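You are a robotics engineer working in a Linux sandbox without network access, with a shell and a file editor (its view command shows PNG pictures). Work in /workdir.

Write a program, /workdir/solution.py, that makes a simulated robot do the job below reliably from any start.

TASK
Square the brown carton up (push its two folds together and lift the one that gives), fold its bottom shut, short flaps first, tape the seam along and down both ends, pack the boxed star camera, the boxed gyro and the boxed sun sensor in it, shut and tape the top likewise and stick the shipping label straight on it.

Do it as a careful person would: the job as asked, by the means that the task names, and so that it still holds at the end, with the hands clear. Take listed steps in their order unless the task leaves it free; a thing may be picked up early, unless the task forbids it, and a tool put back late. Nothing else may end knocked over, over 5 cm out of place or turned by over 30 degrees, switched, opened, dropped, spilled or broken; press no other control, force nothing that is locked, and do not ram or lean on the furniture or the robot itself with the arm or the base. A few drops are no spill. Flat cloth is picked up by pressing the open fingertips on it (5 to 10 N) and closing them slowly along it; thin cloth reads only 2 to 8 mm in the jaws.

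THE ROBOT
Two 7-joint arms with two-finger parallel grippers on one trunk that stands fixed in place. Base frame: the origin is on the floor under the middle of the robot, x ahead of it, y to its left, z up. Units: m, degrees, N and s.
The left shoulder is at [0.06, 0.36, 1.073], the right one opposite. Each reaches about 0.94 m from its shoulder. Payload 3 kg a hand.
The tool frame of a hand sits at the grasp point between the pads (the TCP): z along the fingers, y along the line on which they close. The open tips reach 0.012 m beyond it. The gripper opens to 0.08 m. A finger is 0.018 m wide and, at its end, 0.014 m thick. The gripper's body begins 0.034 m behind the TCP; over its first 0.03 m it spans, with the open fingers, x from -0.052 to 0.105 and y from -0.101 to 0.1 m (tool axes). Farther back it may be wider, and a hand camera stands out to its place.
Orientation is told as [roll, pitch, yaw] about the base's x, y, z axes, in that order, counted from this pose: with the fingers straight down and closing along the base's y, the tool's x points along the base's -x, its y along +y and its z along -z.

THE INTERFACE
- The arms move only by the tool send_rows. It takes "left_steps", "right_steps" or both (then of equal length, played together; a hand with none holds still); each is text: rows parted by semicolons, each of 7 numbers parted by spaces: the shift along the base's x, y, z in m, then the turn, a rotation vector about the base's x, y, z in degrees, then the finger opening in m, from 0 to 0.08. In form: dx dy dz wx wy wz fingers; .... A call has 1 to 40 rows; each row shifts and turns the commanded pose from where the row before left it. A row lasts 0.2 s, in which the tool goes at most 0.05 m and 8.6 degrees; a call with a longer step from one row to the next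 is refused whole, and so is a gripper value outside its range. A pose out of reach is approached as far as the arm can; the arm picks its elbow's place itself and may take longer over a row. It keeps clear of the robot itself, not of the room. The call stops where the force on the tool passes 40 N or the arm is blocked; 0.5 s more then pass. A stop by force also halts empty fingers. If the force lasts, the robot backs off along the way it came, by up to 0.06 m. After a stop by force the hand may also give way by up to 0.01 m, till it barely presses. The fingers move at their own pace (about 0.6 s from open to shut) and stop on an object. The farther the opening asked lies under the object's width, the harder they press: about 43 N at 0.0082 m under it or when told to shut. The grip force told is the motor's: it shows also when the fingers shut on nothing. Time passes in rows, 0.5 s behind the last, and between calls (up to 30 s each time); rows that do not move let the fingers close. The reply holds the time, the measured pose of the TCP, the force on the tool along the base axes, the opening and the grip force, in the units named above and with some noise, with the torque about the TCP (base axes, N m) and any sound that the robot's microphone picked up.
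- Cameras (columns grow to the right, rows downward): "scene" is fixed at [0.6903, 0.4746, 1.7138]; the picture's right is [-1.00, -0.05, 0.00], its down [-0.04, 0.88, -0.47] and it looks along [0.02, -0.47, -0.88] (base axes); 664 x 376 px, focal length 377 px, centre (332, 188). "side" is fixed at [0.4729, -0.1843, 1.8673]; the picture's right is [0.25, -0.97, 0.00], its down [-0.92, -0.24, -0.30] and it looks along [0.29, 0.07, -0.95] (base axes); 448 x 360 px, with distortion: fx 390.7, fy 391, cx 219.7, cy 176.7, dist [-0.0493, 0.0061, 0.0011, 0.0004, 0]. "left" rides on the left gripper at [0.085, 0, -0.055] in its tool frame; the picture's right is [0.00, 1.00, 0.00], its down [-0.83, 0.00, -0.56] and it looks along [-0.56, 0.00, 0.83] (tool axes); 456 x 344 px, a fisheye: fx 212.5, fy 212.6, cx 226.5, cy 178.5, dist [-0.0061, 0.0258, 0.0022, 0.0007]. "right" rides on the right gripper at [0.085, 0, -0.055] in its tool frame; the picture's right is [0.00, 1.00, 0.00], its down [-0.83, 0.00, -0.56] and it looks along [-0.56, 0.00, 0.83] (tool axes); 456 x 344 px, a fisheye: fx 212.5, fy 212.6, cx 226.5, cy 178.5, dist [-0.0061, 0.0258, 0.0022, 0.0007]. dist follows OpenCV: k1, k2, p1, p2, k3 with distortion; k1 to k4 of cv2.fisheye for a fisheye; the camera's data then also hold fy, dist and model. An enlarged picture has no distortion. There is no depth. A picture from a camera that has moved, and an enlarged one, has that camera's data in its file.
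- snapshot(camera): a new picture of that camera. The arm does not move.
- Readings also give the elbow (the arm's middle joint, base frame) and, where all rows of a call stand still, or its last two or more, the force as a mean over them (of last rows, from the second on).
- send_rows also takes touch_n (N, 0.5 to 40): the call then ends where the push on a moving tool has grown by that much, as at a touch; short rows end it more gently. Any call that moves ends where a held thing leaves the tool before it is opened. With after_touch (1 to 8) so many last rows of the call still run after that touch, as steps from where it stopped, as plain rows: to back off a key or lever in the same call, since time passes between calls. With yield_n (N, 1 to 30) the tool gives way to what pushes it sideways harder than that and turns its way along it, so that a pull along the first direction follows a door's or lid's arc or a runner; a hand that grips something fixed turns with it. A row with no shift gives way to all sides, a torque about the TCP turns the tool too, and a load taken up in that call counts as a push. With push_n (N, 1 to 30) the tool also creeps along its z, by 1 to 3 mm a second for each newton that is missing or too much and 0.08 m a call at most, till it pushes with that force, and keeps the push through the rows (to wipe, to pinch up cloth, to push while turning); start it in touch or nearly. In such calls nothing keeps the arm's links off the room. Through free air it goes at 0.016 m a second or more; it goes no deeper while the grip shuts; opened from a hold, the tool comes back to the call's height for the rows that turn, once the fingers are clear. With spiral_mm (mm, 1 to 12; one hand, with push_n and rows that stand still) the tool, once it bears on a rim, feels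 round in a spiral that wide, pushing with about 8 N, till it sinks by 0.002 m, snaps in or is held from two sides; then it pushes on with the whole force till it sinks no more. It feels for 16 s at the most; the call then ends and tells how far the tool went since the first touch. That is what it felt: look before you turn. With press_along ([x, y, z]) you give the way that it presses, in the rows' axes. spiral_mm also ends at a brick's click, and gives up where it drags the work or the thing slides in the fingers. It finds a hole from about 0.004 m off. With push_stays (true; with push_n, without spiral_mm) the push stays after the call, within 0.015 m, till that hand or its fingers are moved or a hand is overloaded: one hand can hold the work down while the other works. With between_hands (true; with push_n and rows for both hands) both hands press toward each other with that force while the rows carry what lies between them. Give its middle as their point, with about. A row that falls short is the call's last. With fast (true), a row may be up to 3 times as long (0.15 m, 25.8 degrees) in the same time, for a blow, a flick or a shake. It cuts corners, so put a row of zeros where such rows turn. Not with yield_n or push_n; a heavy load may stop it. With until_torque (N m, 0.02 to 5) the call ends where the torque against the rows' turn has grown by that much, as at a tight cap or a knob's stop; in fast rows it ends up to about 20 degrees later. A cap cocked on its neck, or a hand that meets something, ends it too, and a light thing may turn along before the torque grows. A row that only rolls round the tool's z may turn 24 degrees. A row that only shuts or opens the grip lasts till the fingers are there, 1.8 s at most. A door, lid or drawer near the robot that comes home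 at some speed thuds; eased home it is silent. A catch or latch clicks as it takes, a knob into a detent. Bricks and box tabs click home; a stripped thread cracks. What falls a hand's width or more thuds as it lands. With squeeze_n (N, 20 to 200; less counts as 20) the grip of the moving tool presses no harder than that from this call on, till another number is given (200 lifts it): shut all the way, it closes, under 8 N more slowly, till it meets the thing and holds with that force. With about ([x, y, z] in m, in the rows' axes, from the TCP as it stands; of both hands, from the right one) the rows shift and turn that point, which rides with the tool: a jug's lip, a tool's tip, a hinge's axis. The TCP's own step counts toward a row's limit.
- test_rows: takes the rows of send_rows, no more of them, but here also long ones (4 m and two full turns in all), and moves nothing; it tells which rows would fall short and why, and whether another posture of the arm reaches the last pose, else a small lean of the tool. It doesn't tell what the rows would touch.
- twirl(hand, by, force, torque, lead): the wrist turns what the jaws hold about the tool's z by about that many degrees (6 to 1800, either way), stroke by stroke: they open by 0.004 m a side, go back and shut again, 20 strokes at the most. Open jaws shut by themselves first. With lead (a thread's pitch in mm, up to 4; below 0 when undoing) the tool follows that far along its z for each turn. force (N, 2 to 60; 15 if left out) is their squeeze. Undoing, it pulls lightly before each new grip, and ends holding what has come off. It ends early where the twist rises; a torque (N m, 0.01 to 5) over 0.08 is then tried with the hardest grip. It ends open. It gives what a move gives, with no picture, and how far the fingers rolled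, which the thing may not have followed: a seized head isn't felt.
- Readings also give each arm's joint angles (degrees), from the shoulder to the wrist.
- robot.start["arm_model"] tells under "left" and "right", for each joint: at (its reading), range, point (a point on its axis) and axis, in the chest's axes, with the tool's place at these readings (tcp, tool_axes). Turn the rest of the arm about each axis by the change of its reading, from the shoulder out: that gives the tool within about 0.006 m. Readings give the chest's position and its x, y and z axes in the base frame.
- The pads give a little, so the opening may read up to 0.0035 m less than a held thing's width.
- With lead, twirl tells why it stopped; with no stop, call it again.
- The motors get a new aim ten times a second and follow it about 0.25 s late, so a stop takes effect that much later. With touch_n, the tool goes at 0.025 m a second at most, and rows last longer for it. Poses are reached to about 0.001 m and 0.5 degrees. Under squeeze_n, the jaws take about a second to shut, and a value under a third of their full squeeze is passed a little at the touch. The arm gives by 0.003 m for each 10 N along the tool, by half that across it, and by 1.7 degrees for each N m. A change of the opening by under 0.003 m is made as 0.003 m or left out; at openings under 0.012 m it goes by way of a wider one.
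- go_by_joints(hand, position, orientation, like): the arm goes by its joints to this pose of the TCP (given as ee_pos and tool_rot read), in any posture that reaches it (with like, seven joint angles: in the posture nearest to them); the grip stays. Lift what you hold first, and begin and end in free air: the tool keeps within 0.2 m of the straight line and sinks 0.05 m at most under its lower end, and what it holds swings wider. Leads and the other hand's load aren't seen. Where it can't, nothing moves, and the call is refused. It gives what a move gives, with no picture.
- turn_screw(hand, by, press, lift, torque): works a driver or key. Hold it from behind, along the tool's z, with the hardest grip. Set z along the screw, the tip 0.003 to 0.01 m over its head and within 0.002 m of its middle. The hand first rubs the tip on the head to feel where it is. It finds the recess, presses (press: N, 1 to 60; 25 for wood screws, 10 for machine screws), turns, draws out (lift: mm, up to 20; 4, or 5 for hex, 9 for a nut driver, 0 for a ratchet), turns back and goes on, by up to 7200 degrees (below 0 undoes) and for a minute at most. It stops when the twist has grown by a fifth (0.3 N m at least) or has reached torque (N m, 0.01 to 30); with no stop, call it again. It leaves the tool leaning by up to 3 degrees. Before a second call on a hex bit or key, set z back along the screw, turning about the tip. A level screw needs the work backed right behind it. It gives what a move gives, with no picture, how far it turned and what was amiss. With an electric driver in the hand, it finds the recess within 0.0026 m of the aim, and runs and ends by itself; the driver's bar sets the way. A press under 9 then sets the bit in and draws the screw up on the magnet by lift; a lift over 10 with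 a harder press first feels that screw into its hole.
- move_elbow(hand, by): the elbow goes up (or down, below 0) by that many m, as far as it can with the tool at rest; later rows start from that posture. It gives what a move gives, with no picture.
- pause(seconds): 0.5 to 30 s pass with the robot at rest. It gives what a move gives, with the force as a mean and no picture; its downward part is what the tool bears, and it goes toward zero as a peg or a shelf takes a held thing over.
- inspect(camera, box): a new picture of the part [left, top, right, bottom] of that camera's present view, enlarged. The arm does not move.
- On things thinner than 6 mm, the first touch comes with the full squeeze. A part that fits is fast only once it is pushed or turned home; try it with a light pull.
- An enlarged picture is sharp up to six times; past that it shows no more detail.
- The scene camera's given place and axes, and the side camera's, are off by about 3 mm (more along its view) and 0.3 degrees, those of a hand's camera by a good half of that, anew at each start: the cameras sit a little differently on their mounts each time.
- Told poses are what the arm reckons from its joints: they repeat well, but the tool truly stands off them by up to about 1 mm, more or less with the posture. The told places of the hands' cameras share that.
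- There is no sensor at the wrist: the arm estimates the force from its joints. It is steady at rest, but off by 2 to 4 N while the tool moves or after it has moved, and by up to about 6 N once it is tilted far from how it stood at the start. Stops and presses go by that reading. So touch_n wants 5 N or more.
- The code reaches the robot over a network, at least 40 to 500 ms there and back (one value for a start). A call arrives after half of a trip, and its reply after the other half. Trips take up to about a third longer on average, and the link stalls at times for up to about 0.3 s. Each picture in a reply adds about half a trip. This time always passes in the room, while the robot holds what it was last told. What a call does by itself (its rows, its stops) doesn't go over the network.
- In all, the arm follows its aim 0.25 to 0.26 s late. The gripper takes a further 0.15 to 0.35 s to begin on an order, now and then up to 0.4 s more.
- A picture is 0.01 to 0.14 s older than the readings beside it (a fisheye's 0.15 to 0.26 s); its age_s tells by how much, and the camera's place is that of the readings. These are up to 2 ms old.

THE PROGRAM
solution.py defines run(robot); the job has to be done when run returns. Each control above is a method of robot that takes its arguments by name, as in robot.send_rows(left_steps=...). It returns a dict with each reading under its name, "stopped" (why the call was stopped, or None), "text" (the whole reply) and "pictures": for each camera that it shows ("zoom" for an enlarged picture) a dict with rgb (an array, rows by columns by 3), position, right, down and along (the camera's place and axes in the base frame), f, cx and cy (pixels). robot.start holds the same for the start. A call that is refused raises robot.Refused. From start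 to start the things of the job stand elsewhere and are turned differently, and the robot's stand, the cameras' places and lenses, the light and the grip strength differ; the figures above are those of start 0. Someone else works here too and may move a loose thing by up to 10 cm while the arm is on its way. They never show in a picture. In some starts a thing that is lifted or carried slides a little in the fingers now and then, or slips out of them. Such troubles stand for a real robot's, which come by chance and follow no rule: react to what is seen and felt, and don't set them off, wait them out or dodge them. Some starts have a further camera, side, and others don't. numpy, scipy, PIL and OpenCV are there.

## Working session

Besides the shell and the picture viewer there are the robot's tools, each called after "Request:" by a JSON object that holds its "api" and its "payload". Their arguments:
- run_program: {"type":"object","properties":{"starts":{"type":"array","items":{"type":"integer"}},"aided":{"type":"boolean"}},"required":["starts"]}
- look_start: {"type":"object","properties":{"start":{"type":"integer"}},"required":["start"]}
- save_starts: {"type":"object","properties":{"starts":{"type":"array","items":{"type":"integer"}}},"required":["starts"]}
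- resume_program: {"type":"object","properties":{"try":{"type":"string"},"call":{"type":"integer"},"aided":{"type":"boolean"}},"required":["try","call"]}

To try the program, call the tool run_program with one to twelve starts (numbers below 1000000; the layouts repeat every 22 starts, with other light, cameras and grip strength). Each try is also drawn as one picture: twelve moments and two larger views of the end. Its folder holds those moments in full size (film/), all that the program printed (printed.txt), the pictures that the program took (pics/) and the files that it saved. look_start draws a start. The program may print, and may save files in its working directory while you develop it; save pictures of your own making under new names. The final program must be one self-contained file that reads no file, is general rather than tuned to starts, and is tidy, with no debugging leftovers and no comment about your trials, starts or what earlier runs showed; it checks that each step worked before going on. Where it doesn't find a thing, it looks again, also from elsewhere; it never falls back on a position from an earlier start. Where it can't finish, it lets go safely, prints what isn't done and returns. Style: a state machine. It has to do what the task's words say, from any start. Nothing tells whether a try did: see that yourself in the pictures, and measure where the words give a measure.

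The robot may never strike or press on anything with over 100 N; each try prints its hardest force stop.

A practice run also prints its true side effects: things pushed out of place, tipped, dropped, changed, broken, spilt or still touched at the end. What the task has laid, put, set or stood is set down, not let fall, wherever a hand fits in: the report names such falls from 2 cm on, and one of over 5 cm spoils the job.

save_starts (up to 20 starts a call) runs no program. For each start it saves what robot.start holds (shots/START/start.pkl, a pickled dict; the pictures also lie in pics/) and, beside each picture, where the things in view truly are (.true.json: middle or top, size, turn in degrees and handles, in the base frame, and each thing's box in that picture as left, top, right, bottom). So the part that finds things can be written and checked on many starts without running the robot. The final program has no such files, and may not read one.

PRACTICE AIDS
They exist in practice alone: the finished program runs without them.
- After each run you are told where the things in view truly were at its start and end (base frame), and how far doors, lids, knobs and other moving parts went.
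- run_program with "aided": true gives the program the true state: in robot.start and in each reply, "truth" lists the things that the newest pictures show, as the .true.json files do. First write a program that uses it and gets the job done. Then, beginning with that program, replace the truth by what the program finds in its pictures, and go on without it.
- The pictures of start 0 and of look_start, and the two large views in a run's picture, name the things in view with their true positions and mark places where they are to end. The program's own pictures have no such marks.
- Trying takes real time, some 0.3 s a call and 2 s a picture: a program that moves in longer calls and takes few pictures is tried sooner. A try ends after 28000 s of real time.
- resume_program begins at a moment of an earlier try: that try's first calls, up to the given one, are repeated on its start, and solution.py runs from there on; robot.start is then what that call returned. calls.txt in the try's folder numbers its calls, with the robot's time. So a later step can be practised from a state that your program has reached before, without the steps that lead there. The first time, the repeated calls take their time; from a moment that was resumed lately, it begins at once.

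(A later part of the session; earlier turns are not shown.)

```bash
cd /workdir && wc -l src/*.py && cat cfg.py && cat tail.py && cat build.sh
```

```text
  289 src/1_base.py
  243 src/2_vision.py
  192 src/3_things.py
  178 src/4_body.py
  242 src/5_paths.py
  706 src/6_job.py
 1850 total
RESUME=None
WATCH=('square_up','tip_over','fold_','spread','drag','tape','label','pack','push_gyro','set_down','take')
def hook(job): return False


# ================================================================ development tail (not in the final program)
import sys, os, pickle, time, traceback
np.set_printoptions(precision=4, suppress=True, linewidth=220, legacy='1.25')
exec(open('/workdir/cfg.py').read())
SHOW = []
class Tap:
    def __init__(s, robot): s._r = robot; s.start = robot.start; s.Refused = robot.Refused; s.n = 0; s.t = robot.start.get('t', 0); s.truth = {}; s.note(robot.start)
    def note(s, r):
        if r.get('truth'): s.truth = {t['name']: t for t in r['truth']}
    def __getattr__(s, name):
        fn = getattr(s._r, name)
        def call(**k):
            fr = sys._getframe(1)
            while fr.f_back and not isinstance(fr.f_locals.get('self'), Job): fr = fr.f_back
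            try: r = fn(**k)
            except Exception as e:
                print(f'  REFUSED {name}: {str(e)[:300]}'); raise
            s.n += 1; s.t = r.get('t', s.t); s.note(r)
            line = f'  [{s.n} {s.t:.0f}s] {fr.f_code.co_name}:{fr.f_lineno} {name[:4]}'
            if 'left_ee_pos' in r:
                for h in HANDS:
                    if h + '_steps' in k or k.get('hand') == h:
                        line += f" | {h[0].upper()} {np.array(r[h+'_ee_pos'])} F{np.round(r[h+'_force']).astype(int)} g{r[h+'_grip_width']} q{np.round(r[h+'_joint angles']).astype(int)}"
                ex = [l for l in r['text'].split('\n') if l and not l.startswith(('t:', 'left_', 'right_', 'chest', 'left joints allow', 'right joints allow', 'hardest press', 'stops so far'))]
                if ex: line += '\n      TEXT ' + ' / '.join(ex)[:400]
                if any(w in fr.f_code.co_name for w in WATCH): line += '\n      ' + s.brief()
                if fr.f_code.co_name == 'tape' and 'top' in fr.f_locals:
                    P = Pose(vec(*r['right_ee_pos']), Rotation.from_euler('xyz', r['right_tool_rot'], degrees=True).as_matrix() @ FINGERS_DOWN, 0)
                    line += ' roller ' + str(((P.p + P.R @ GUN_ROLLER - fr.f_locals['top']) @ fr.f_locals['M']).round(4))
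            else: line += ' ' + str(k.get('camera'))
            print(' '.join(line.split(' ')).replace('   ', ' ').replace('  ', ' '), flush=True)
            return r
        return call
    def brief(s, keys=None):
        out = []
        for n, t in s.truth.items():
            if keys and not any(k in n for k in keys): continue
            if 'now' in t:
                if 'back wall' in n or 'right wall' in n: continue
                w = n.split()[2:]; out.append(f"{w[0][0]}{w[1][0]}={t['now']}" if n.startswith('brown') else f"{n}={t['now']}")
            elif keys or n == 'brown carton' or any(k in n for k in SHOW): out.append(f"{n.replace('boxed ', '')} {t.get('centre', t.get('top'))} y{t.get('yaw')} t{t.get('tilt')}")
        return 'truth: ' + ' '.join(out)
_find, _fit = find, fit
def fit(*a, **k):
    f = _fit(*a, **k); FITS.append(f); return f
FITS = []
def find(name, *a, **k):
    del FITS[:]; x = _find(name, *a, **k)
    key = {'tape gun': ('gun',), 'label feeder': ('label',), 'leaflet': ('leaflet',)}.get(name, (name,) if name in BOXES else ('brown',))
    print(f'    find {name}: {x} fits', [(round(f.match, 2), round(f.seen, 2)) + (() if x is not None else (f.x.round(3).tolist(),)) for f in FITS], TAP.brief(key)); return x
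_slip = Job.slip
def slip(self):
    x = None
    try: x = _slip(self)
    finally: print('    slip', self.grasp.name, x, TAP.brief((self.grasp.name,)))
    return x
Job.slip = slip
_shares = taped_shares
def taped_shares(*a):
    s = _shares(*a); print('    shares', np.round(s, 2)); return s
def run(robot):
    global TAP
    so = sys.stdout; sys.stdout = open('log.txt', 'w'); w0 = time.time(); summary = []
    try:
        TAP = Tap(robot)
        if 'arm_model' not in robot.start or robot.start.get('t', 0) > 1:
            n, job = pickle.load(open('/workdir/runs/' + RESUME, 'rb')); job.body.robot = TAP; TAP.n = n
            for k, v in Job(type('R', (), {'start': pickle.load(open('/workdir/shots/0/start.pkl', 'rb'))})).__dict__.items(): job.__dict__.setdefault(k, v)
        else: job = Job(TAP)
        while job.state != 'done':
            job.body.robot = None; pickle.dump((TAP.n, job), open(f'state_{TAP.n}.pkl', 'wb')); job.body.robot = TAP
            state = job.state; print(f'STATE {state} call {TAP.n} t={TAP.t:.0f} wall={time.time()-w0:.0f}', flush=True)
            SHOW[:] = ['shipping'] if 'label' in state else job.to_do[:1] if state == 'pack' else ['gyro'] if 'gyro' in state else []
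            if hook(job): break
            job.step()
        if hasattr(job, 'label'): print('LABEL', job.label, TAP.brief(('shipping', 'inside')))
        so.write(f'last state {state} t={TAP.t:.0f}\n')
    except Exception:
        traceback.print_exc(file=sys.stdout); so.write(traceback.format_exc()[-500:])
    finally:
        sys.stdout.close(); sys.stdout = so
        so.write(''.join(l for l in open('log.txt') if not l.startswith((' ', 'STATE', 'Trace')))[:500])
#!/bin/bash
cd /workdir && cat src/[0-9]*.py > job.py && cat job.py tail.py > devjob.py
cat > solution.py <<'F'
import sys, shutil
sys.path.insert(0, '/workdir')
shutil.copy('/workdir/devjob.py', 'devjob_copy.txt')
from devjob import run
F
```

```bash
cd /workdir && cat src/6_job.py
```

```text
# ---------------------------------------------------------------- the job

Grasp = namedtuple("Grasp", "name hand outline place pose")

SURVEY_PLACES = [{"left": vec(0.67, 0.27, 1.1), "right": vec(0.67, -0.22, 1.1)},
                 {"left": vec(0.62, 0.45, 1.15), "right": vec(0.62, -0.45, 1.15)},
                 {"left": vec(0.72, 0.15, 1.12), "right": vec(0.72, -0.15, 1.12)}]
WATCH_EYES = [{"left": vec(-0.12, 0.3, 0.44), "right": vec(-0.12, -0.3, 0.44)},
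              {"left": vec(0.04, 0.34, 0.42), "right": vec(0.04, -0.34, 0.42)}]
TAPE_EYES = {"left": vec(-0.25, 0.2, 0.16), "right": vec(0.16, -0.24, 0.12)}


def moved(a, b, period=360):
    return np.linalg.norm(a[:2] - b[:2]) > 0.012 or abs(wrap(a[2] - b[2], period)) > 8


def is_small(slip, shift, turn):
    return np.hypot(*slip[:2]) < shift and abs(slip[2]) < turn


class Job:
    """Each state is a method that returns the name of the next one. After a trouble, recover leads back to the work."""

    ATTEMPTS = 8
    RESUMED_AT = {"square_up": "check_squared", "tip_over": "check_tipped", "put_gun_back": "check_tape"}

    def __init__(self, robot):
        self.body = Body(robot)
        self.state, self.interrupted, self.visits = "survey", None, Counter()
        self.to_do = ["squaring", "bottom", *PACKING, "top", "label"]
        self.places, self.gun_taken_from = {}, []
        self.form, self.carton = "flat", None
        self.work_y = self.tape_y = self.upend_y = self.grasp = None

    def run(self):
        while self.state != "done":
            self.step()

    def step(self):
        stage = self.state, self.form, len(self.to_do)
        self.visits[stage] += 1
        state = self.state if self.visits[stage] <= self.ATTEMPTS else "finish"
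        try:
            self.state = getattr(self, state)()
        except (Trouble, self.body.robot.Refused) as trouble:
            print(f"{state}: {trouble}")
            if state != "recover":
                self.interrupted = state
            self.state = "recover"

    # ------------------------------------------------------------ looking

    def blocks(self, *names):
        return [b for name in names if name in self.places for b in MODELS[name].blocks(self.places[name])]

    def carton_blocks(self):
        return [] if self.carton is None else MODELS[self.form].blocks(self.carton)

    def obstacles(self, *but):
        return self.blocks(*(name for name in self.places if name not in but)) + self.carton_blocks()

    def travel(self, goals, like=None):
        self.body.travel(goals, self.obstacles(), like)

    def look_from(self, goals, carton=None):
        obstacles = self.blocks(*self.places) + (carton or self.carton_blocks())
        self.body.travel({hand: self.body.arms[hand].drawn_in(goal) for hand, goal in goals.items()}, obstacles)
        for hand in goals:
            self.body.keep_posture(hand)
        return self.body.look(*goals)

    def in_front(self, name):
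        """What may hide a thing. The flat carton is too low to hide a loose one."""
        others = ("tape gun", "label feeder") if name in LOOSE_THINGS else LOOSE_THINGS
        hiding = self.blocks(*(other for other in others if other != name))
        return hiding + (self.carton_blocks() if self.form != "flat" or name == "leaflet" else [])

    def search(self, *names):
        """Look over the whole table for these things, from further places while one is missing."""
        missing = list(names)
        for places in SURVEY_PLACES:
            pictures = self.look_from({hand: Pose(place, FINGERS_DOWN, OPEN) for hand, place in places.items()})
            for name in list(missing):
                x = find(name, pictures, self.in_front(name))
                if x is not None and name == "flat":
                    self.carton = x
                elif x is not None:
                    self.places[name] = x
                if x is not None:
                    missing.remove(name)
            if set(missing) <= {"leaflet"}:
                return
        raise Trouble("cannot find the " + " and the ".join(missing).replace("flat", "carton"))

    def still_there(self, name, pictures):
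        """Fit a loose thing anew in close pictures; tell whether it was where it had been."""
        before = self.places[name]
        x = find(name, pictures, self.in_front(name), near=[before])
        if x is None:
            self.search(name)
            return False
        self.places[name] = x
        return not moved(before, x, 180 if name in BOXES else 360)

    def fit_carton(self, pictures, form, x, wide=False):
        guesses = [x]
        if wide:
            changes = [(*shift, 0) for shift in itertools.product((-0.06, 0, 0.06), repeat=2)]
            guesses = [x + np.r_[change, np.zeros(len(x) - 3)] for change in changes + [(0, 0, a) for a in (-60, -30, 30, 60)]]
        return find(form, pictures, self.blocks("tape gun", "label feeder"), self.blocks("leaflet"), guesses)

    def see_carton(self, *options):
        """Look at the carton and note how it stands: as it was last seen, or as one of these (form, parameters)."""
        options = [(form, np.array(x, float)) for form, x in options] or [(self.form, self.carton)]
        foot = placed(options[0][1])[0]
        for eyes in WATCH_EYES:
            goals = {hand: looking(foot + eye, foot + UP * 0.1) for hand, eye in eyes.items()}
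            pictures = self.look_from(goals, MODELS[options[0][0]].blocks(options[0][1]))
            for wide, (form, x) in itertools.product((False, True), options):
                found = self.fit_carton(pictures, form, x, wide)
                if found is not None:
                    self.form, self.carton = form, found
                    return pictures
        raise Trouble("the carton does not stand as it should")

    def rim(self, above=0.0):
        return placed(self.carton, RIM[self.form] + above)

    # ------------------------------------------------------------ picking up and setting down

    def take(self, name, hand, way, pose, width):
        """Come down on a thing by this way, grip it and lift it a little. It is then held as if gripped at the pose."""
        body = self.body
        body.move(solo(hand, way[0]))
        if body.move(solo(hand, *way[1:]), speed=0.06, spin=20, touch=10):
            raise Trouble(f"the fingers have met something on their way to the {name}")
        body.set_grip(hand, 0.0)
        picture, = body.look(hand)
        x, model = self.places[name], MODELS[name]
        seen = fit([picture], model.shape, [x], model.steps)
        astray = np.linalg.norm(seen.x[:2] - x[:2]) > (0.03 if name == "tape gun" else 0.012)
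        if abs(body.pose(hand).grip - width) > 0.005 or seen.match < 0.7 or astray:
            raise Trouble(f"the fingers missed the {name}")
        blocks, colour = model.blocks(self.places.pop(name)), model.shape(x)[0][0]
        body.load[hand] = (skin(blocks, 0.03) - pose.p) @ pose.R
        self.grasp = Grasp(name, hand, Outline(picture, body.pose(hand), colour, blocks[0]), x, pose)
        body.move(solo(hand, shifted(body.aim[hand], UP * 0.025)), speed=0.08)

    def slip(self):
        """How the thing in the hand has slid and turned between the pads since it was gripped; None if far."""
        slip = self.grasp.outline.slip(*self.body.look(self.grasp.hand))
        return np.zeros(3) if slip is not None and is_small(slip, 0.004 if self.grasp.name == "tape gun" else 0.0015, 2.5) else slip

    def firm_slip(self, shift, turn):
        """The slip, which has to be within these bounds; else the thing must be gripped anew."""
        slip = self.slip()
        if slip is None or not is_small(slip, shift, turn):
            raise Trouble(f"the {self.grasp.name} has slid in the fingers")
        return slip

    def set_down(self, pose, opening, above=0.014):
        """Lower the thing in the hand until it stands, which should be at this pose of the hand, and let go."""
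        body, hand = self.body, self.grasp.hand
        body.move(solo(hand, shifted(pose, UP * above)), speed=0.1)
        body.move(solo(hand, shifted(pose, UP * -0.008)), touch=6)
        if body.pose(hand).p[2] > pose.p[2] + above - 0.005:
            raise Trouble(f"the {self.grasp.name} has met something")
        body.let_go(hand, opening)
        self.grasp = None

    def put_on_table(self, x, pose):
        name, hand = self.grasp[:2]
        self.travel({hand: shifted(pose, UP * 0.04)})
        slip = self.slip()
        if slip is None:
            self.set_down(pose, pose.grip, 0.04)
        else:
            self.set_down(making_up_for(pose, slip), pose.grip, 0.025 if slip.any() else 0.014)
        self.places[name] = x
        self.body.move(solo(hand, shifted(self.body.aim[hand], UP * 0.09)), speed=0.15)

    def take_gun(self):
        for _ in range(3):
            self.travel({"right": shifted(gun_grip(self.places["tape gun"], 0.05), vec(0.02, 0, 0.16))})
            if self.still_there("tape gun", self.body.look("right")):
                self.gun_taken_from.append(self.places["tape gun"])
                pose = gun_grip(self.places["tape gun"], 0.05)
                return self.take("tape gun", "right", [shifted(pose, UP * 0.045), pose], pose, 0.022)
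        raise Trouble("the tape gun keeps moving")

    def grip_cost(self, name, x, grip, obstacles):
        """How tight and how far away this grip on a box at x is; infinite where the hand has no room or reach."""
        way = grip.way(name, x)
        overreach = max(map(self.body.arms[grip.hand].overreach, way))
        if overreach > 0.006:
            return np.inf
        points = hand_points(way)
        room = min(clearance(points, obstacles), points[:, 2].min() - TABLE + 0.004)
        return grip.unease(name) + 400 * max(0, 0.015 - room) + 80 * max(0, overreach + 0.02) if room > 0.005 else np.inf

    def grip_strain(self, name, x, grip, obstacles):
        """How awkward the arm's posture is for this grip; infinite where it has none."""
        pose, arm = grip.way(name, x)[-1], self.body.arms[grip.hand]
        q = arm.posture(pose)
        if q is None or arm.follow(q, [shifted(pose, UP * 0.09)]) is None or arm.link_clearance(q, obstacles) < 0:
            return np.inf
        return arm.strain(q)

    def best_grip(self, name, x, grips, obstacles):
        """The grip with the most room and the easiest posture, with what it costs; None if none will do."""
        costs = {grip: self.grip_cost(name, x, grip, obstacles) for grip in grips}
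        best, least = None, np.inf
        for grip in sorted(costs, key=costs.get)[:30]:
            if costs[grip] < least and (cost := costs[grip] + self.grip_strain(name, x, grip, obstacles)) < least:
                best, least = grip, cost
        return best, least

    def take_box(self, name, grips):
        """Pick a box up by the best of these grips, and return that grip; None if none will do."""
        for _ in range(3):
            grip, _ = self.best_grip(name, self.places[name], grips, self.obstacles(name))
            if grip is None:
                return None
            self.travel({OTHER[grip.hand]: self.parked(OTHER[grip.hand])})
            self.travel({grip.hand: shifted(grip.way(name, self.places[name])[-1], UP * 0.09)})
            if self.still_there(name, self.body.look(grip.hand)):
                x = self.places[name]
                self.take(name, grip.hand, grip.way(name, x), grip.pose(name, x), grip.width(name))
                return grip
        raise Trouble(f"the {name} keeps moving")

    def parked(self, hand):
        """The hand's present pose if that is high up on its own side, else one that is."""
        aim = self.body.aim[hand]
        if aim.p[2] > 1.04 and SIDE[hand] * aim.p[1] > 0.36:
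            return aim
        return Pose(vec(0.55, SIDE[hand] * 0.42, 1.1), FINGERS_DOWN, OPEN)

    def move_box_aside(self, name, needed):
        """Set a box down where it is clear of the needed room and easy to pick up for packing."""
        grip = self.take_box(name, moving_grips(name))
        if grip is None:
            raise Trouble(f"there is no way to grip the {name}")
        self.put_box_down(grip, needed)

    def put_box_down(self, grip, needed):
        name, here = self.grasp.name, self.body.aim[grip.hand].p
        obstacles, options = self.obstacles(), []
        for x, y in itertools.product(np.arange(0.58, 0.79, 0.04), np.arange(0.2, 0.59, 0.035)):
            spot = vec(x, y * SIDE[grip.hand], 0, TABLE)
            footprint = turning_room(spot)[:2 * len(CIRCLE)]
            room = min(clearance(footprint, obstacles) - 0.02, np.linalg.norm(needed - placed(spot)[0] - UP * 0.02, axis=1).min() - 0.07)
            options.append((min(room, 0.02) - 0.03 * np.linalg.norm(spot[:2] - here[:2]), spot))
        now = heading(self.body.aim[grip.hand].R[:, 0]) - grip.turn

        def easy(way):
            return (self.grip_cost(name, spot, way, obstacles) < way.unease(name) + leeway
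                    and self.grip_strain(name, spot, way, obstacles) < 3 + leeway)

        for leeway, (_, spot) in itertools.product((1, 5), sorted(options, key=lambda option: -option[0])[:20]):
            for turn in sorted(range(0, 360, 45), key=lambda turn: abs(wrap(turn - now))):
                spot[2] = turn
                if easy(grip) and any(map(easy, packing_grips(name))):
                    return self.put_on_table(spot, grip.pose(name, spot))
        raise Trouble(f"there is no room for the {name}")

    # ------------------------------------------------------------ states: getting ready

    def survey(self):
        self.search(*LOOSE_THINGS, "flat", "leaflet")
        return "make_room"

    def choose_spots(self):
        """Where to work on the carton and where to tape it, clear of the feeder and of the gun's own place."""
        feeder = self.blocks("label feeder")
        self.work_y, self.upend_y = (
            max(np.arange(-0.06, 0.021, 0.01), key=lambda y: min(clearance(room + LEFT * y, feeder), 0.02) + 0.05 * y)
            for room in (squaring_room(0), upending_room(0)))
        home = self.gun_places()[0]
        gun = np.vstack([hand_points([gun_grip(home, 0.05)]), skin(gun_blocks(home), 0.03)])

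        def room_at(y):
            x = vec(TAPE_X, y, TAPE_TURN, 0, 90, 90, 90, 90)
            carton, far_hand = standing_blocks("top", x), hand_points([taping_pose(*placed(x, RIM["top"]), -0.14, -0.05, 30)])
            return min(clearance(gun, carton), clearance(skin(feeder), carton) - 0.08, clearance(far_hand, self.blocks("leaflet")),
                       0.03) - 0.05 * abs(y + 0.03)

        self.tape_y = max(np.arange(-0.05, 0.031, 0.01), key=room_at)

    def work_room(self):
        room = [upending_room(self.upend_y), turning_room((TAPE_X, self.tape_y, 0)), turning_room(PACKING_PLACE)]
        if self.form == "flat":
            room += [squaring_room(self.work_y), sliding_room(self.carton, self.work_y)]
        return np.vstack(room)
< truncated lines 297-401 >
    def check_tipped(self):
        before = self.form
        self.see_carton({"lying": ("bottom", (WORK_X, self.work_y, 0, 0, 0, 0, 0, 0)),
                         "bottom": ("on end", (WORK_X + 0.01, self.upend_y, 0)),
                         "on end": ("top", (WORK_X + 0.01, self.upend_y, 90, 0, 0, 0, 0, 0))}[before], (before, self.carton))
        if self.form in (before, "on end"):
            return "tip_over"
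        return "fold_short_flaps" if self.form == "bottom" else "spread_flaps"

    def fold_short_flaps(self):
        body, step = self.body, partial(short_flap_step, *self.rim())
        self.travel(both_shifted(step(0, 0.045, 30, 0.04), up=0.07))
        down = [step(angle, 0.045, 30) for angle in range(60, 91, 15)] + [
            step(*stage) for stage in ((105, 0.045, 25), (120, 0.045, 17), (135, 0.044, 10), (150, 0.042, 3), (166, 0.04, 0))]
        body.move([step(0, 0.045, 30, 0.02)] + [step(angle, 0.045, 30) for angle in range(0, 60, 15)], speed=0.08)
        body.move(down, speed=0.06, dwell=20)
        body.move(down[::-1], speed=0.08)
        body.move([both_shifted(body.aim, up=0.1, outward=0.1)])
        self.carton[4:6] = 90
        self.see_carton()
        if min(self.carton[4:6]) < 60:
            raise Trouble("a short flap has sprung back")
        return "turn_for_taping"

    def drag(self, hand, short, to):
        """Pinch a flap and draw the carton to another place and turn."""
        body, x = self.body, self.carton
        angle, grip = (x[4], 0.04) if short else (max(x[7], -15), OPEN)
        way = [flap_pinch(placed(at, RIM[self.form])[0], at[2], short, angle, 0.0) for at in np.linspace(x[:3], to, 9)]
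        self.travel({OTHER[hand]: self.parked(OTHER[hand])})
        self.travel({hand: shifted(way[0], way[0].R[:, 2] * -0.06, grip)})
        body.move(solo(hand, gripping(way[0], grip)), speed=0.1)
        body.set_grip(hand, 0.0)
        body.move(solo(hand, *way), speed=0.1)
        body.set_grip(hand, grip)
        body.move(solo(hand, shifted(way[-1], way[-1].R[:, 2] * -0.06, grip)))
        self.see_carton((self.form, (*to, *x[3:])))
        if np.linalg.norm(self.carton[:2] - to[:2]) > 0.015 or abs(self.carton[2] - to[2]) > 4:
            raise Trouble("the carton has not followed the hand")

    def turn_for_taping(self):
        self.drag("right", False, vec(TAPE_X, self.tape_y, TAPE_TURN))
        return "fold_long_flaps"

    def fold_long_flaps(self):
        body, step = self.body, partial(long_flap_step, *self.rim())
        first = min(*self.carton[6:8], 0)
        tilt = 30 - 0.7 * first
        self.travel(both_shifted(step(first, 0.06, tilt, 0.03), up=0.07))
        body.move([step(first, 0.06, tilt, 0.015)], speed=0.12)
        inward = [step(first * 0.55, 0.06, 30 - 0.42 * first)] + [step(angle, 0.05, 30 + max(0, angle - 15) / 6) for angle in (0, 15, 30, 45)]
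        down = [step(angle, 0.05, 40) for angle in (60, 75, 90, 97)]
        body.move(inward + down, speed=0.05, dwell=25)
        body.move(down[::-1] + [step(45, 0.05, 40), step(30, 0.05, 40)], speed=0.08)
        self.carton[6:8] = 52
        self.see_carton()
        if min(self.carton[6:8]) < 38:
            raise Trouble("a long flap has sprung back")
        return "tape"

    def tape(self):
        body = self.body
        self.take_gun()
        top, M = self.rim(SHUT)
        across, seam = M[:, 0], M[:, 1]

        def beside_seam(up, out=0.0):
            return touching(top + across * (0.055 + out) + seam * 0.032 + UP * up, UP, leaning(across, -40), OPEN)

        self.travel({"left": shifted(shutting(top, M, 45), UP * 0.08), "right": taping_pose(top - across * 0.15, M, -0.1, 0.1, 30)})
        body.keep_posture("right", TAPE_POSTURE)
        self.firm_slip(0.004, 2.5)

        def roll(hold, *stations, **how):
            touched = body.move([{"left": hold, "right": taping_pose(top, M, *at)} for at in stations], **how)
            if body.pose("right").grip > 0.027:
                raise Trouble("the tape gun has caught on the carton")
            return touched

        hold = shutting(top, M, 90, 0.007)
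        body.move(solo("left", shutting(top, M, 38)))
        body.move(solo("left", *(shutting(top, M, angle) for angle in (50, 58, 66, 74, 82, 90)), hold), speed=0.017, dwell=2)
        roll(hold, (-0.15, 0.06, 30), (-0.14, -0.05, 30))
        if not roll(hold, (-0.112, -0.05, 30), touch=5):
            raise Trouble("the gun does not feel the carton")
        held = body.pose("right")
        wall = (held.p + held.R @ GUN_ROLLER - top) @ seam
        roll(hold, (wall + 0.004, -0.05, 30), speed=0.02, dwell=2)
        roll(hold, (wall + 0.004, -0.016, 30), speed=0.03)
        roll(hold, (wall - 0.003, -0.008, 30), (wall - 0.003, 0.008, 30), (wall + 0.006, 0.015, 28), speed=0.03)
        roll(hold, (-0.104, 0.014, 25), (-0.1, 0.003, 22), speed=0.02)
        roll(hold, (-0.06, 0.003, 15), (0, 0.003, 5), speed=0.05)
        body.move(solo("left", shifted(hold, UP * 0.045), shifted(hold, UP * 0.055 + across * 0.12), beside_seam(0.05, 0.05), beside_seam(0.01)))
        hold = beside_seam(-0.009)
        roll(hold, (0, 0.003, 5), speed=0.02)
        roll(hold, (0.05, 0.002, -25), (0.085, 0.001, -55), (0.104, 0, -70), speed=0.08, spin=35)
        roll(hold, (0.114, 0.011, -74), (0.128, 0.008, -78), (0.135, -0.003, -82), (0.134, -0.014, -85), speed=0.03)
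        roll(hold, (0.119, -0.014, -85), speed=0.02)
        roll(hold, (0.119, -0.055, -85), speed=0.03)
        roll(hold, (0.12, -0.055, -45), speed=0.1, spin=25)
        for along, angle in ((0.123, -35), (0.123, -31), (0.123, -27)):
            roll(hold, (along, -0.055, angle), speed=0.05, dwell=1)
            if "snap" in body.heard:
                break
        roll(hold, (0.16, -0.048, -35), speed=0.06)
        roll(hold, (0.16, 0.1, -35), speed=0.15)
        body.move(solo("left", beside_seam(0.02), beside_seam(0.06, 0.1)))
        self.carton[4:8] = 90
        return "put_gun_back"

    def put_gun_back(self):
        self.travel({"left": self.parked("left")})
        spot = self.gun_taken_from[0 if self.form == "top" else -1]
        self.put_on_table(spot, gun_grip(spot, 0.05))
        return "check_tape"

    def check_tape(self):
        pictures = self.see_carton()
        top = self.rim(SHUT)[0]
        pictures += self.look_from({hand: looking(top + eye, top - UP * 0.03) for hand, eye in TAPE_EYES.items()})
        far_end, seam, near_end = taped_shares(pictures, *self.rim(SHUT))
        if seam < 0.75 or min(far_end, near_end) < 0.5:
            return "tape"
        self.tick_off(self.form)
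        return "tip_over" if self.form == "bottom" else "take_label"

    def spread_flaps(self):
        """Bend the long flaps outward, to make room for the hand."""
        body, step = self.body, partial(long_flap_step, *self.rim(), inside=True)
        first = max(*self.carton[6:8], 0)
        self.travel(both_shifted(step(first, 0.055, 20, 0.016), up=0.045))
        body.move([step(first, 0.055, 20, 0.016)], speed=0.08)
        body.move([step(angle, 0.055, 20) for angle in (-20, -40, -55, -65)], speed=0.04, dwell=20)
        body.move([step(-45, 0.055, 20), step(-30, 0.06, 20)], speed=0.06)
        body.move([both_shifted(body.aim, up=0.06)])
        self.carton[6:8] = -35
        self.see_carton()
        if max(self.carton[6:8]) > -22:
            raise Trouble("a long flap has sprung back")
        return "turn_for_packing"

    # ------------------------------------------------------------ states: packing

    def turn_for_packing(self):
        self.drag("left", True, PACKING_PLACE)
        return "pack"

    def packed_place(self, name):
        way, (rim, M) = PACKING[name], self.rim()
        return vec(*(rim + M[:, 0] * way.across)[:2], self.carton[2] + 90 * way.long_grip, FLOOR + way.floor)

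    def pack(self):
        body, name = self.body, self.to_do[0]
        grip = self.take_box(name, packing_grips(name))
        if grip is None:
            self.move_box_aside(name, self.needed_room())
            return "pack"
        way = PACKING[name]
        pose = box_grip(name, self.packed_place(name), -self.rim()[1][:, 0], way.lean, way.overhang, 0.0)
        self.travel({grip.hand: raised(pose, 0.975)})
        pose = making_up_for(pose, self.firm_slip(0.006, 7))
        body.move(solo(grip.hand, shifted(pose, UP * 0.1)), speed=0.15)
        self.set_down(pose, OPEN if way.long_grip else 0.07)
        body.move(solo(grip.hand, raised(body.aim[grip.hand], 0.975)), speed=0.12)
        self.see_packed(name, body.look(grip.hand))
        return self.after_packing(name)

    def after_packing(self, name):
        self.tick_off(name)
        if name == "gyro":
            return "push_gyro_to_wall"
        self.see_carton()
        return "pack" if self.to_do[0] in BOXES else "fold_short_flaps"

    def see_packed(self, name, pictures):
        if find(name, pictures, near=[self.packed_place(name)]) is None:
            raise Trouble(f"the {name} is not seen in the carton")

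    def is_in_carton(self, name):
        rim, M = self.rim()
        picture, = self.look_from({"left": looking(rim + vec(-0.05, 0.02, 0.28), rim), "right": self.parked("right")})[:1]
        return any(np.all(np.abs((np.r_[spot, 0] - rim) @ M)[:2] < (HALF_WIDTH, HALF_LENGTH))
                   for spot in picture.spots(BOXES[name].colour, 0.05, 6e-4))

    def push_gyro_to_wall(self):
        body, hand, (rim, M) = self.body, "right", self.rim()
        foot = vec(*rim[:2], FLOOR + 0.036)

        def at(back, up=0.0):
            return Pose(foot - M[:, 0] * back + UP * up, leaning(-M[:, 0], 35), 0.02)

        self.travel({"left": self.parked("left")})
        self.travel({hand: at(0.047, 0.18)})
        body.move(solo(hand, at(0.047, 0.05)), speed=0.15)
        body.move(solo(hand, at(0.047)), speed=0.06)
        body.move(solo(hand, at(0.015)), speed=0.03)
        body.move(solo(hand, at(0.03, 0.01), at(0.03, 0.18)), speed=0.12)
        self.see_packed("gyro", body.look(hand))
        self.see_carton()
        return "pack"

    # ------------------------------------------------------------ states: the label

    def take_label(self):
        body, feeder = self.body, self.places["label feeder"]
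        label = placed(feeder, FEEDER_TOP)[0]
        self.travel({"right": self.parked("right")})
        if not self.still_there("label feeder", self.look_from({"left": looking(label + vec(-0.14, 0, 0.2), label)})):
            return "take_label"
        at = partial(peeling, self.places["label feeder"])
        self.travel({"left": at(0.075, 0.03, 0.03)}, PINCH_POSTURE)
        body.move(solo("left", at(0.06, 0.003, 0.03)), speed=0.1)
        body.move(solo("left", at(0.018, 0.003, 0.03), at(0.0195, 0.016, 0.03)), speed=0.04)
        body.set_grip("left", 0.0)
        body.load["left"] = (label_parts(*placed(feeder, FEEDER_TOP))[0][1] - body.aim["left"].p) @ body.aim["left"].R
        body.move(solo("left", at(0.06, 0.02, 0.0), at(0.12, 0.075, 0.0, 38)), speed=0.05)
        return "lay_label"

    def label_place(self):
        top, M = self.rim()
        return vec(*(top + M @ LABEL_PLACE)[:2], self.carton[2] - 90)

    def lay_label(self):
        """Lay the label's far end on the carton, set it straight, and hold it down while the fingers let go."""
        body, x = self.body, self.label_place()
        self.travel({"right": shifted(pressing(x, 0.07, 0.07, -35), LEFT * -0.05)})
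        body.move(solo("left", raised(body.aim["left"], laying(x, 48, 38, 0.04).p[2]), laying(x, 48, 38, 0.04)), speed=0.15)
        body.move(solo("left", laying(x, 48, 38, 0.005), laying(x, 30, 43), laying(x, 14, 48)), speed=0.03, spin=15)
        body.look("left")
        body.move(solo("right", pressing(x, 0.036, 0.03, -35)), speed=0.1)
        body.move(solo("right", pressing(x, 0.036, -0.006, -35)), speed=0.03, dwell=3)
        body.let_go("left", 0.014)
        body.move(solo("left", laying(x, 14, 48, grip=0.02, back=0.03)), speed=0.02)
        body.move(solo("left", laying(x, 14, 48, grip=0.02, back=0.08)), speed=0.08)
        body.move(solo("right", pressing(x, 0.036, 0.06, -35)), speed=0.1)
        return "press_label"

    def see_label(self):
        """Where the label lies on the carton; None if it is not there."""
        pictures = self.see_carton()
        seen = fit(pictures, lambda x: label_parts(*placed(x, LABEL_HEIGHT), "paper"), [self.label_place()], (0.005, 0.005, 4))
        return seen.x

    def press_label(self):
        body, x = self.body, self.see_label()
        if x is None:
            return "take_label"
        self.travel({"left": self.parked("left")})
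        self.travel({"right": pressing(x, 0.036, 0.04)})
        for along in (0.036, 0, -0.038):
            body.move(solo("right", pressing(x, along, 0.024)), speed=0.1)
            body.move(solo("right", pressing(x, along, -0.006)), speed=0.03, dwell=5)
            body.move(solo("right", pressing(x, along, 0.024)), speed=0.06)
        return "check_label"

    def check_label(self):
        self.label = self.see_label()
        self.tick_off("label")
        return "finish"

    # ------------------------------------------------------------ states: after a trouble, and at the end

    def tick_off(self, step):
        self.to_do = [other for other in self.to_do if other != step]

    def free_hands(self):
        """Draw the hands back, and set a box or the gun down where it was taken from, unless it is lost."""
        body, grasp = self.body, self.grasp
        if grasp and body.pose(grasp.hand).grip < 0.012:
            body.let_go(grasp.hand, 0.0)
            self.grasp = None
        body.back_off()
        if self.grasp:
            self.travel({OTHER[grasp.hand]: self.parked(OTHER[grasp.hand])})
            self.put_on_table(grasp.place, grasp.pose)

    def recover(self):
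        """Free the hands, see where things are now, and take the work up again."""
        self.free_hands()
        following = self.RESUMED_AT.get(self.interrupted, self.interrupted)
        if self.form == "flat" and following != "check_squared":
            return "survey"
        if not following.startswith("check"):
            self.see_carton()
        if following == "pack" and self.to_do[0] not in self.places and self.to_do[0] in BOXES and self.is_in_carton(self.to_do[0]):
            following = self.after_packing(self.to_do[0])
        self.search("tape gun", *(name for name in BOXES if name in self.to_do))
        return following

    def finish(self):
        for _ in range(3):
            try:
                self.free_hands()
                self.travel({hand: self.parked(hand) for hand in HANDS})
                break
            except (Trouble, self.body.robot.Refused) as trouble:
                print(f"finish: {trouble}")
        if self.to_do:
            print("Not done:", ", ".join(self.to_do))
        return "done"


def run(robot):
    Job(robot).run()
```

```bash
cd /workdir && sed -n 295,403p src/6_job.py
```

```text
            room += [squaring_room(self.work_y), sliding_room(self.carton, self.work_y)]
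        return np.vstack(room)

    def needed_room(self):
        return np.vstack([self.work_room()] + [self.gun_room(x) for x in self.gun_places()])

    def gun_places(self):
        """Where the gun belongs and where it lies."""
        return self.gun_taken_from[:1] + [self.places["tape gun"]]

    @staticmethod
    def gun_room(x):
        return np.vstack([skin(gun_blocks(x), 0.03), low_points(solo("right", gun_grip(x, 0.05)))])

    def gun_spot(self):
        """The nearest place for the gun that is out of the work's way, if possible without moving a box."""
        gun, arm = self.places["tape gun"], self.body.arms["right"]
        room = self.work_room()
        room = room[room[:, 1] < self.work_y - 0.1]
        if clearance(room, gun_blocks(gun)) > 0.008:
            return gun

        def cost(x):
            points = self.gun_room(x)
            return np.linalg.norm(x[:2] - gun[:2]) + sum(0.15 for name in BOXES if clearance(points, self.blocks(name)) < 0.012)

        spots = [vec(x, y, turn) for x in np.arange(0.68, 0.81, 0.03) for y in np.arange(-0.58, gun[1], 0.02)
                 for turn in {0, gun[2]}]
        for x in sorted(spots, key=cost):
            if clearance(room, gun_blocks(x)) > 0.02 and arm.posture(shifted(gun_grip(x, 0.05), UP * 0.16)) is not None:
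                return x
        raise Trouble("there is no room to work")

    def better_moved_now(self, name):
        """Whether a box can be gripped now, but not for packing once the carton stands open."""
        x = self.places[name]
        later = self.blocks(*self.places.keys() - {name}) + standing_blocks("top", vec(*PACKING_PLACE, 0, 0, 0, -35, -35))
        return (self.best_grip(name, x, packing_grips(name), later)[0] is None
                and self.best_grip(name, x, moving_grips(name), self.obstacles(name))[0] is not None)

    def make_room(self):
        """Move one thing that is in the work's way: first the boxes, then the gun."""
        self.choose_spots()
        gun_spot = self.gun_spot()
        needed = np.vstack([self.needed_room(), self.gun_room(gun_spot)])
        work = np.vstack([self.work_room(), self.gun_room(gun_spot)])
        for name in BOXES:
            if clearance(work, self.blocks(name)) < 0.008 or self.better_moved_now(name):
                self.move_box_aside(name, needed)
                return "make_room"
        if gun_spot is self.places["tape gun"]:
            return "square_up"
        self.take_gun()
        self.put_on_table(gun_spot, gun_grip(gun_spot, 0.05))
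        return "make_room"

    # ------------------------------------------------------------ states: the carton

    def square_up(self):
        body, before = self.body, self.carton

        def from_now(stages):
            return [stage._replace(opening=max(stage.opening, before[3])) for stage in stages]

        sliding, opening = from_now(SLIDING), from_now(OPENING)
        self.travel(both_shifted(squaring_step(before, self.work_y, sliding[0]), up=0.14))
        x = self.fit_carton(body.look(*HANDS), self.form, before)
        if x is None or moved(before, x):
            return "survey" if self.form == "flat" else "check_squared"
        x = self.carton = (before + x) / 2
        steps = [squaring_step(x, self.work_y, stage) for stage in sliding]
        body.move([both_shifted(steps[0], up=0.012)], speed=0.15)
        body.move(steps[:2], speed=0.025)
        body.move(squaring_steps(x, self.work_y, sliding[1:5]), speed=0.1)
        body.move(steps[5:], speed=0.02, dwell=1)
        if self.form == "flat" and body.force("left")[1] - body.force("right")[1] < 12:
            raise Trouble("the hands do not feel the carton's folds")
        body.move(squaring_steps(x, self.work_y, opening), speed=0.06, dwell=5)
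        body.move(squaring_steps(x, self.work_y, EASING), speed=0.08)
        body.move([both_shifted(body.aim, up=0.04, outward=0.025)])
        return "check_squared"

    def check_squared(self):
        self.see_carton(("lying", (WORK_X, self.work_y, 0, 78)), ("lying", (WORK_X, self.work_y, 0, 25)),
                        ("lying", self.carton))
        if self.carton[3] < 8:
            self.form, self.carton[3] = "flat", 2
            return "survey"
        if self.carton[3] < 60:
            return "square_up"
        self.tick_off("squaring")
        return "tip_over"

    def tip_over(self):
        body, tip = self.body, tipping(self.form, self.carton, self.work_y if self.form == "lying" else self.upend_y)
        beside = tipping_step(tip, 0, 0.018)
        self.travel(both_shifted(beside, up=0.1, outward=0.02))
        body.move([beside], speed=0.15)
        body.move([tipping_step(tip, 0, -0.007)], speed=0.03, dwell=1)
        if body.force("left")[1] - body.force("right")[1] < 10:
            raise Trouble("the hands do not feel the carton's walls")
        arc = [tipping_step(tip, share, -0.007, tip.height) for share in np.linspace(0, 1, 7)]
        body.move(arc + [tipping_step(tip, 1, -0.007, lift=0.008)], speed=0.1, spin=30)
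        body.move([tipping_step(tip, 1, -0.007)], speed=0.02)
        body.move([tipping_step(tip, 1, 0.02)], speed=0.05)
        body.move([both_shifted(body.aim, up=0.1, outward=0.04)])
        return "check_tipped"

    def check_tipped(self):
```

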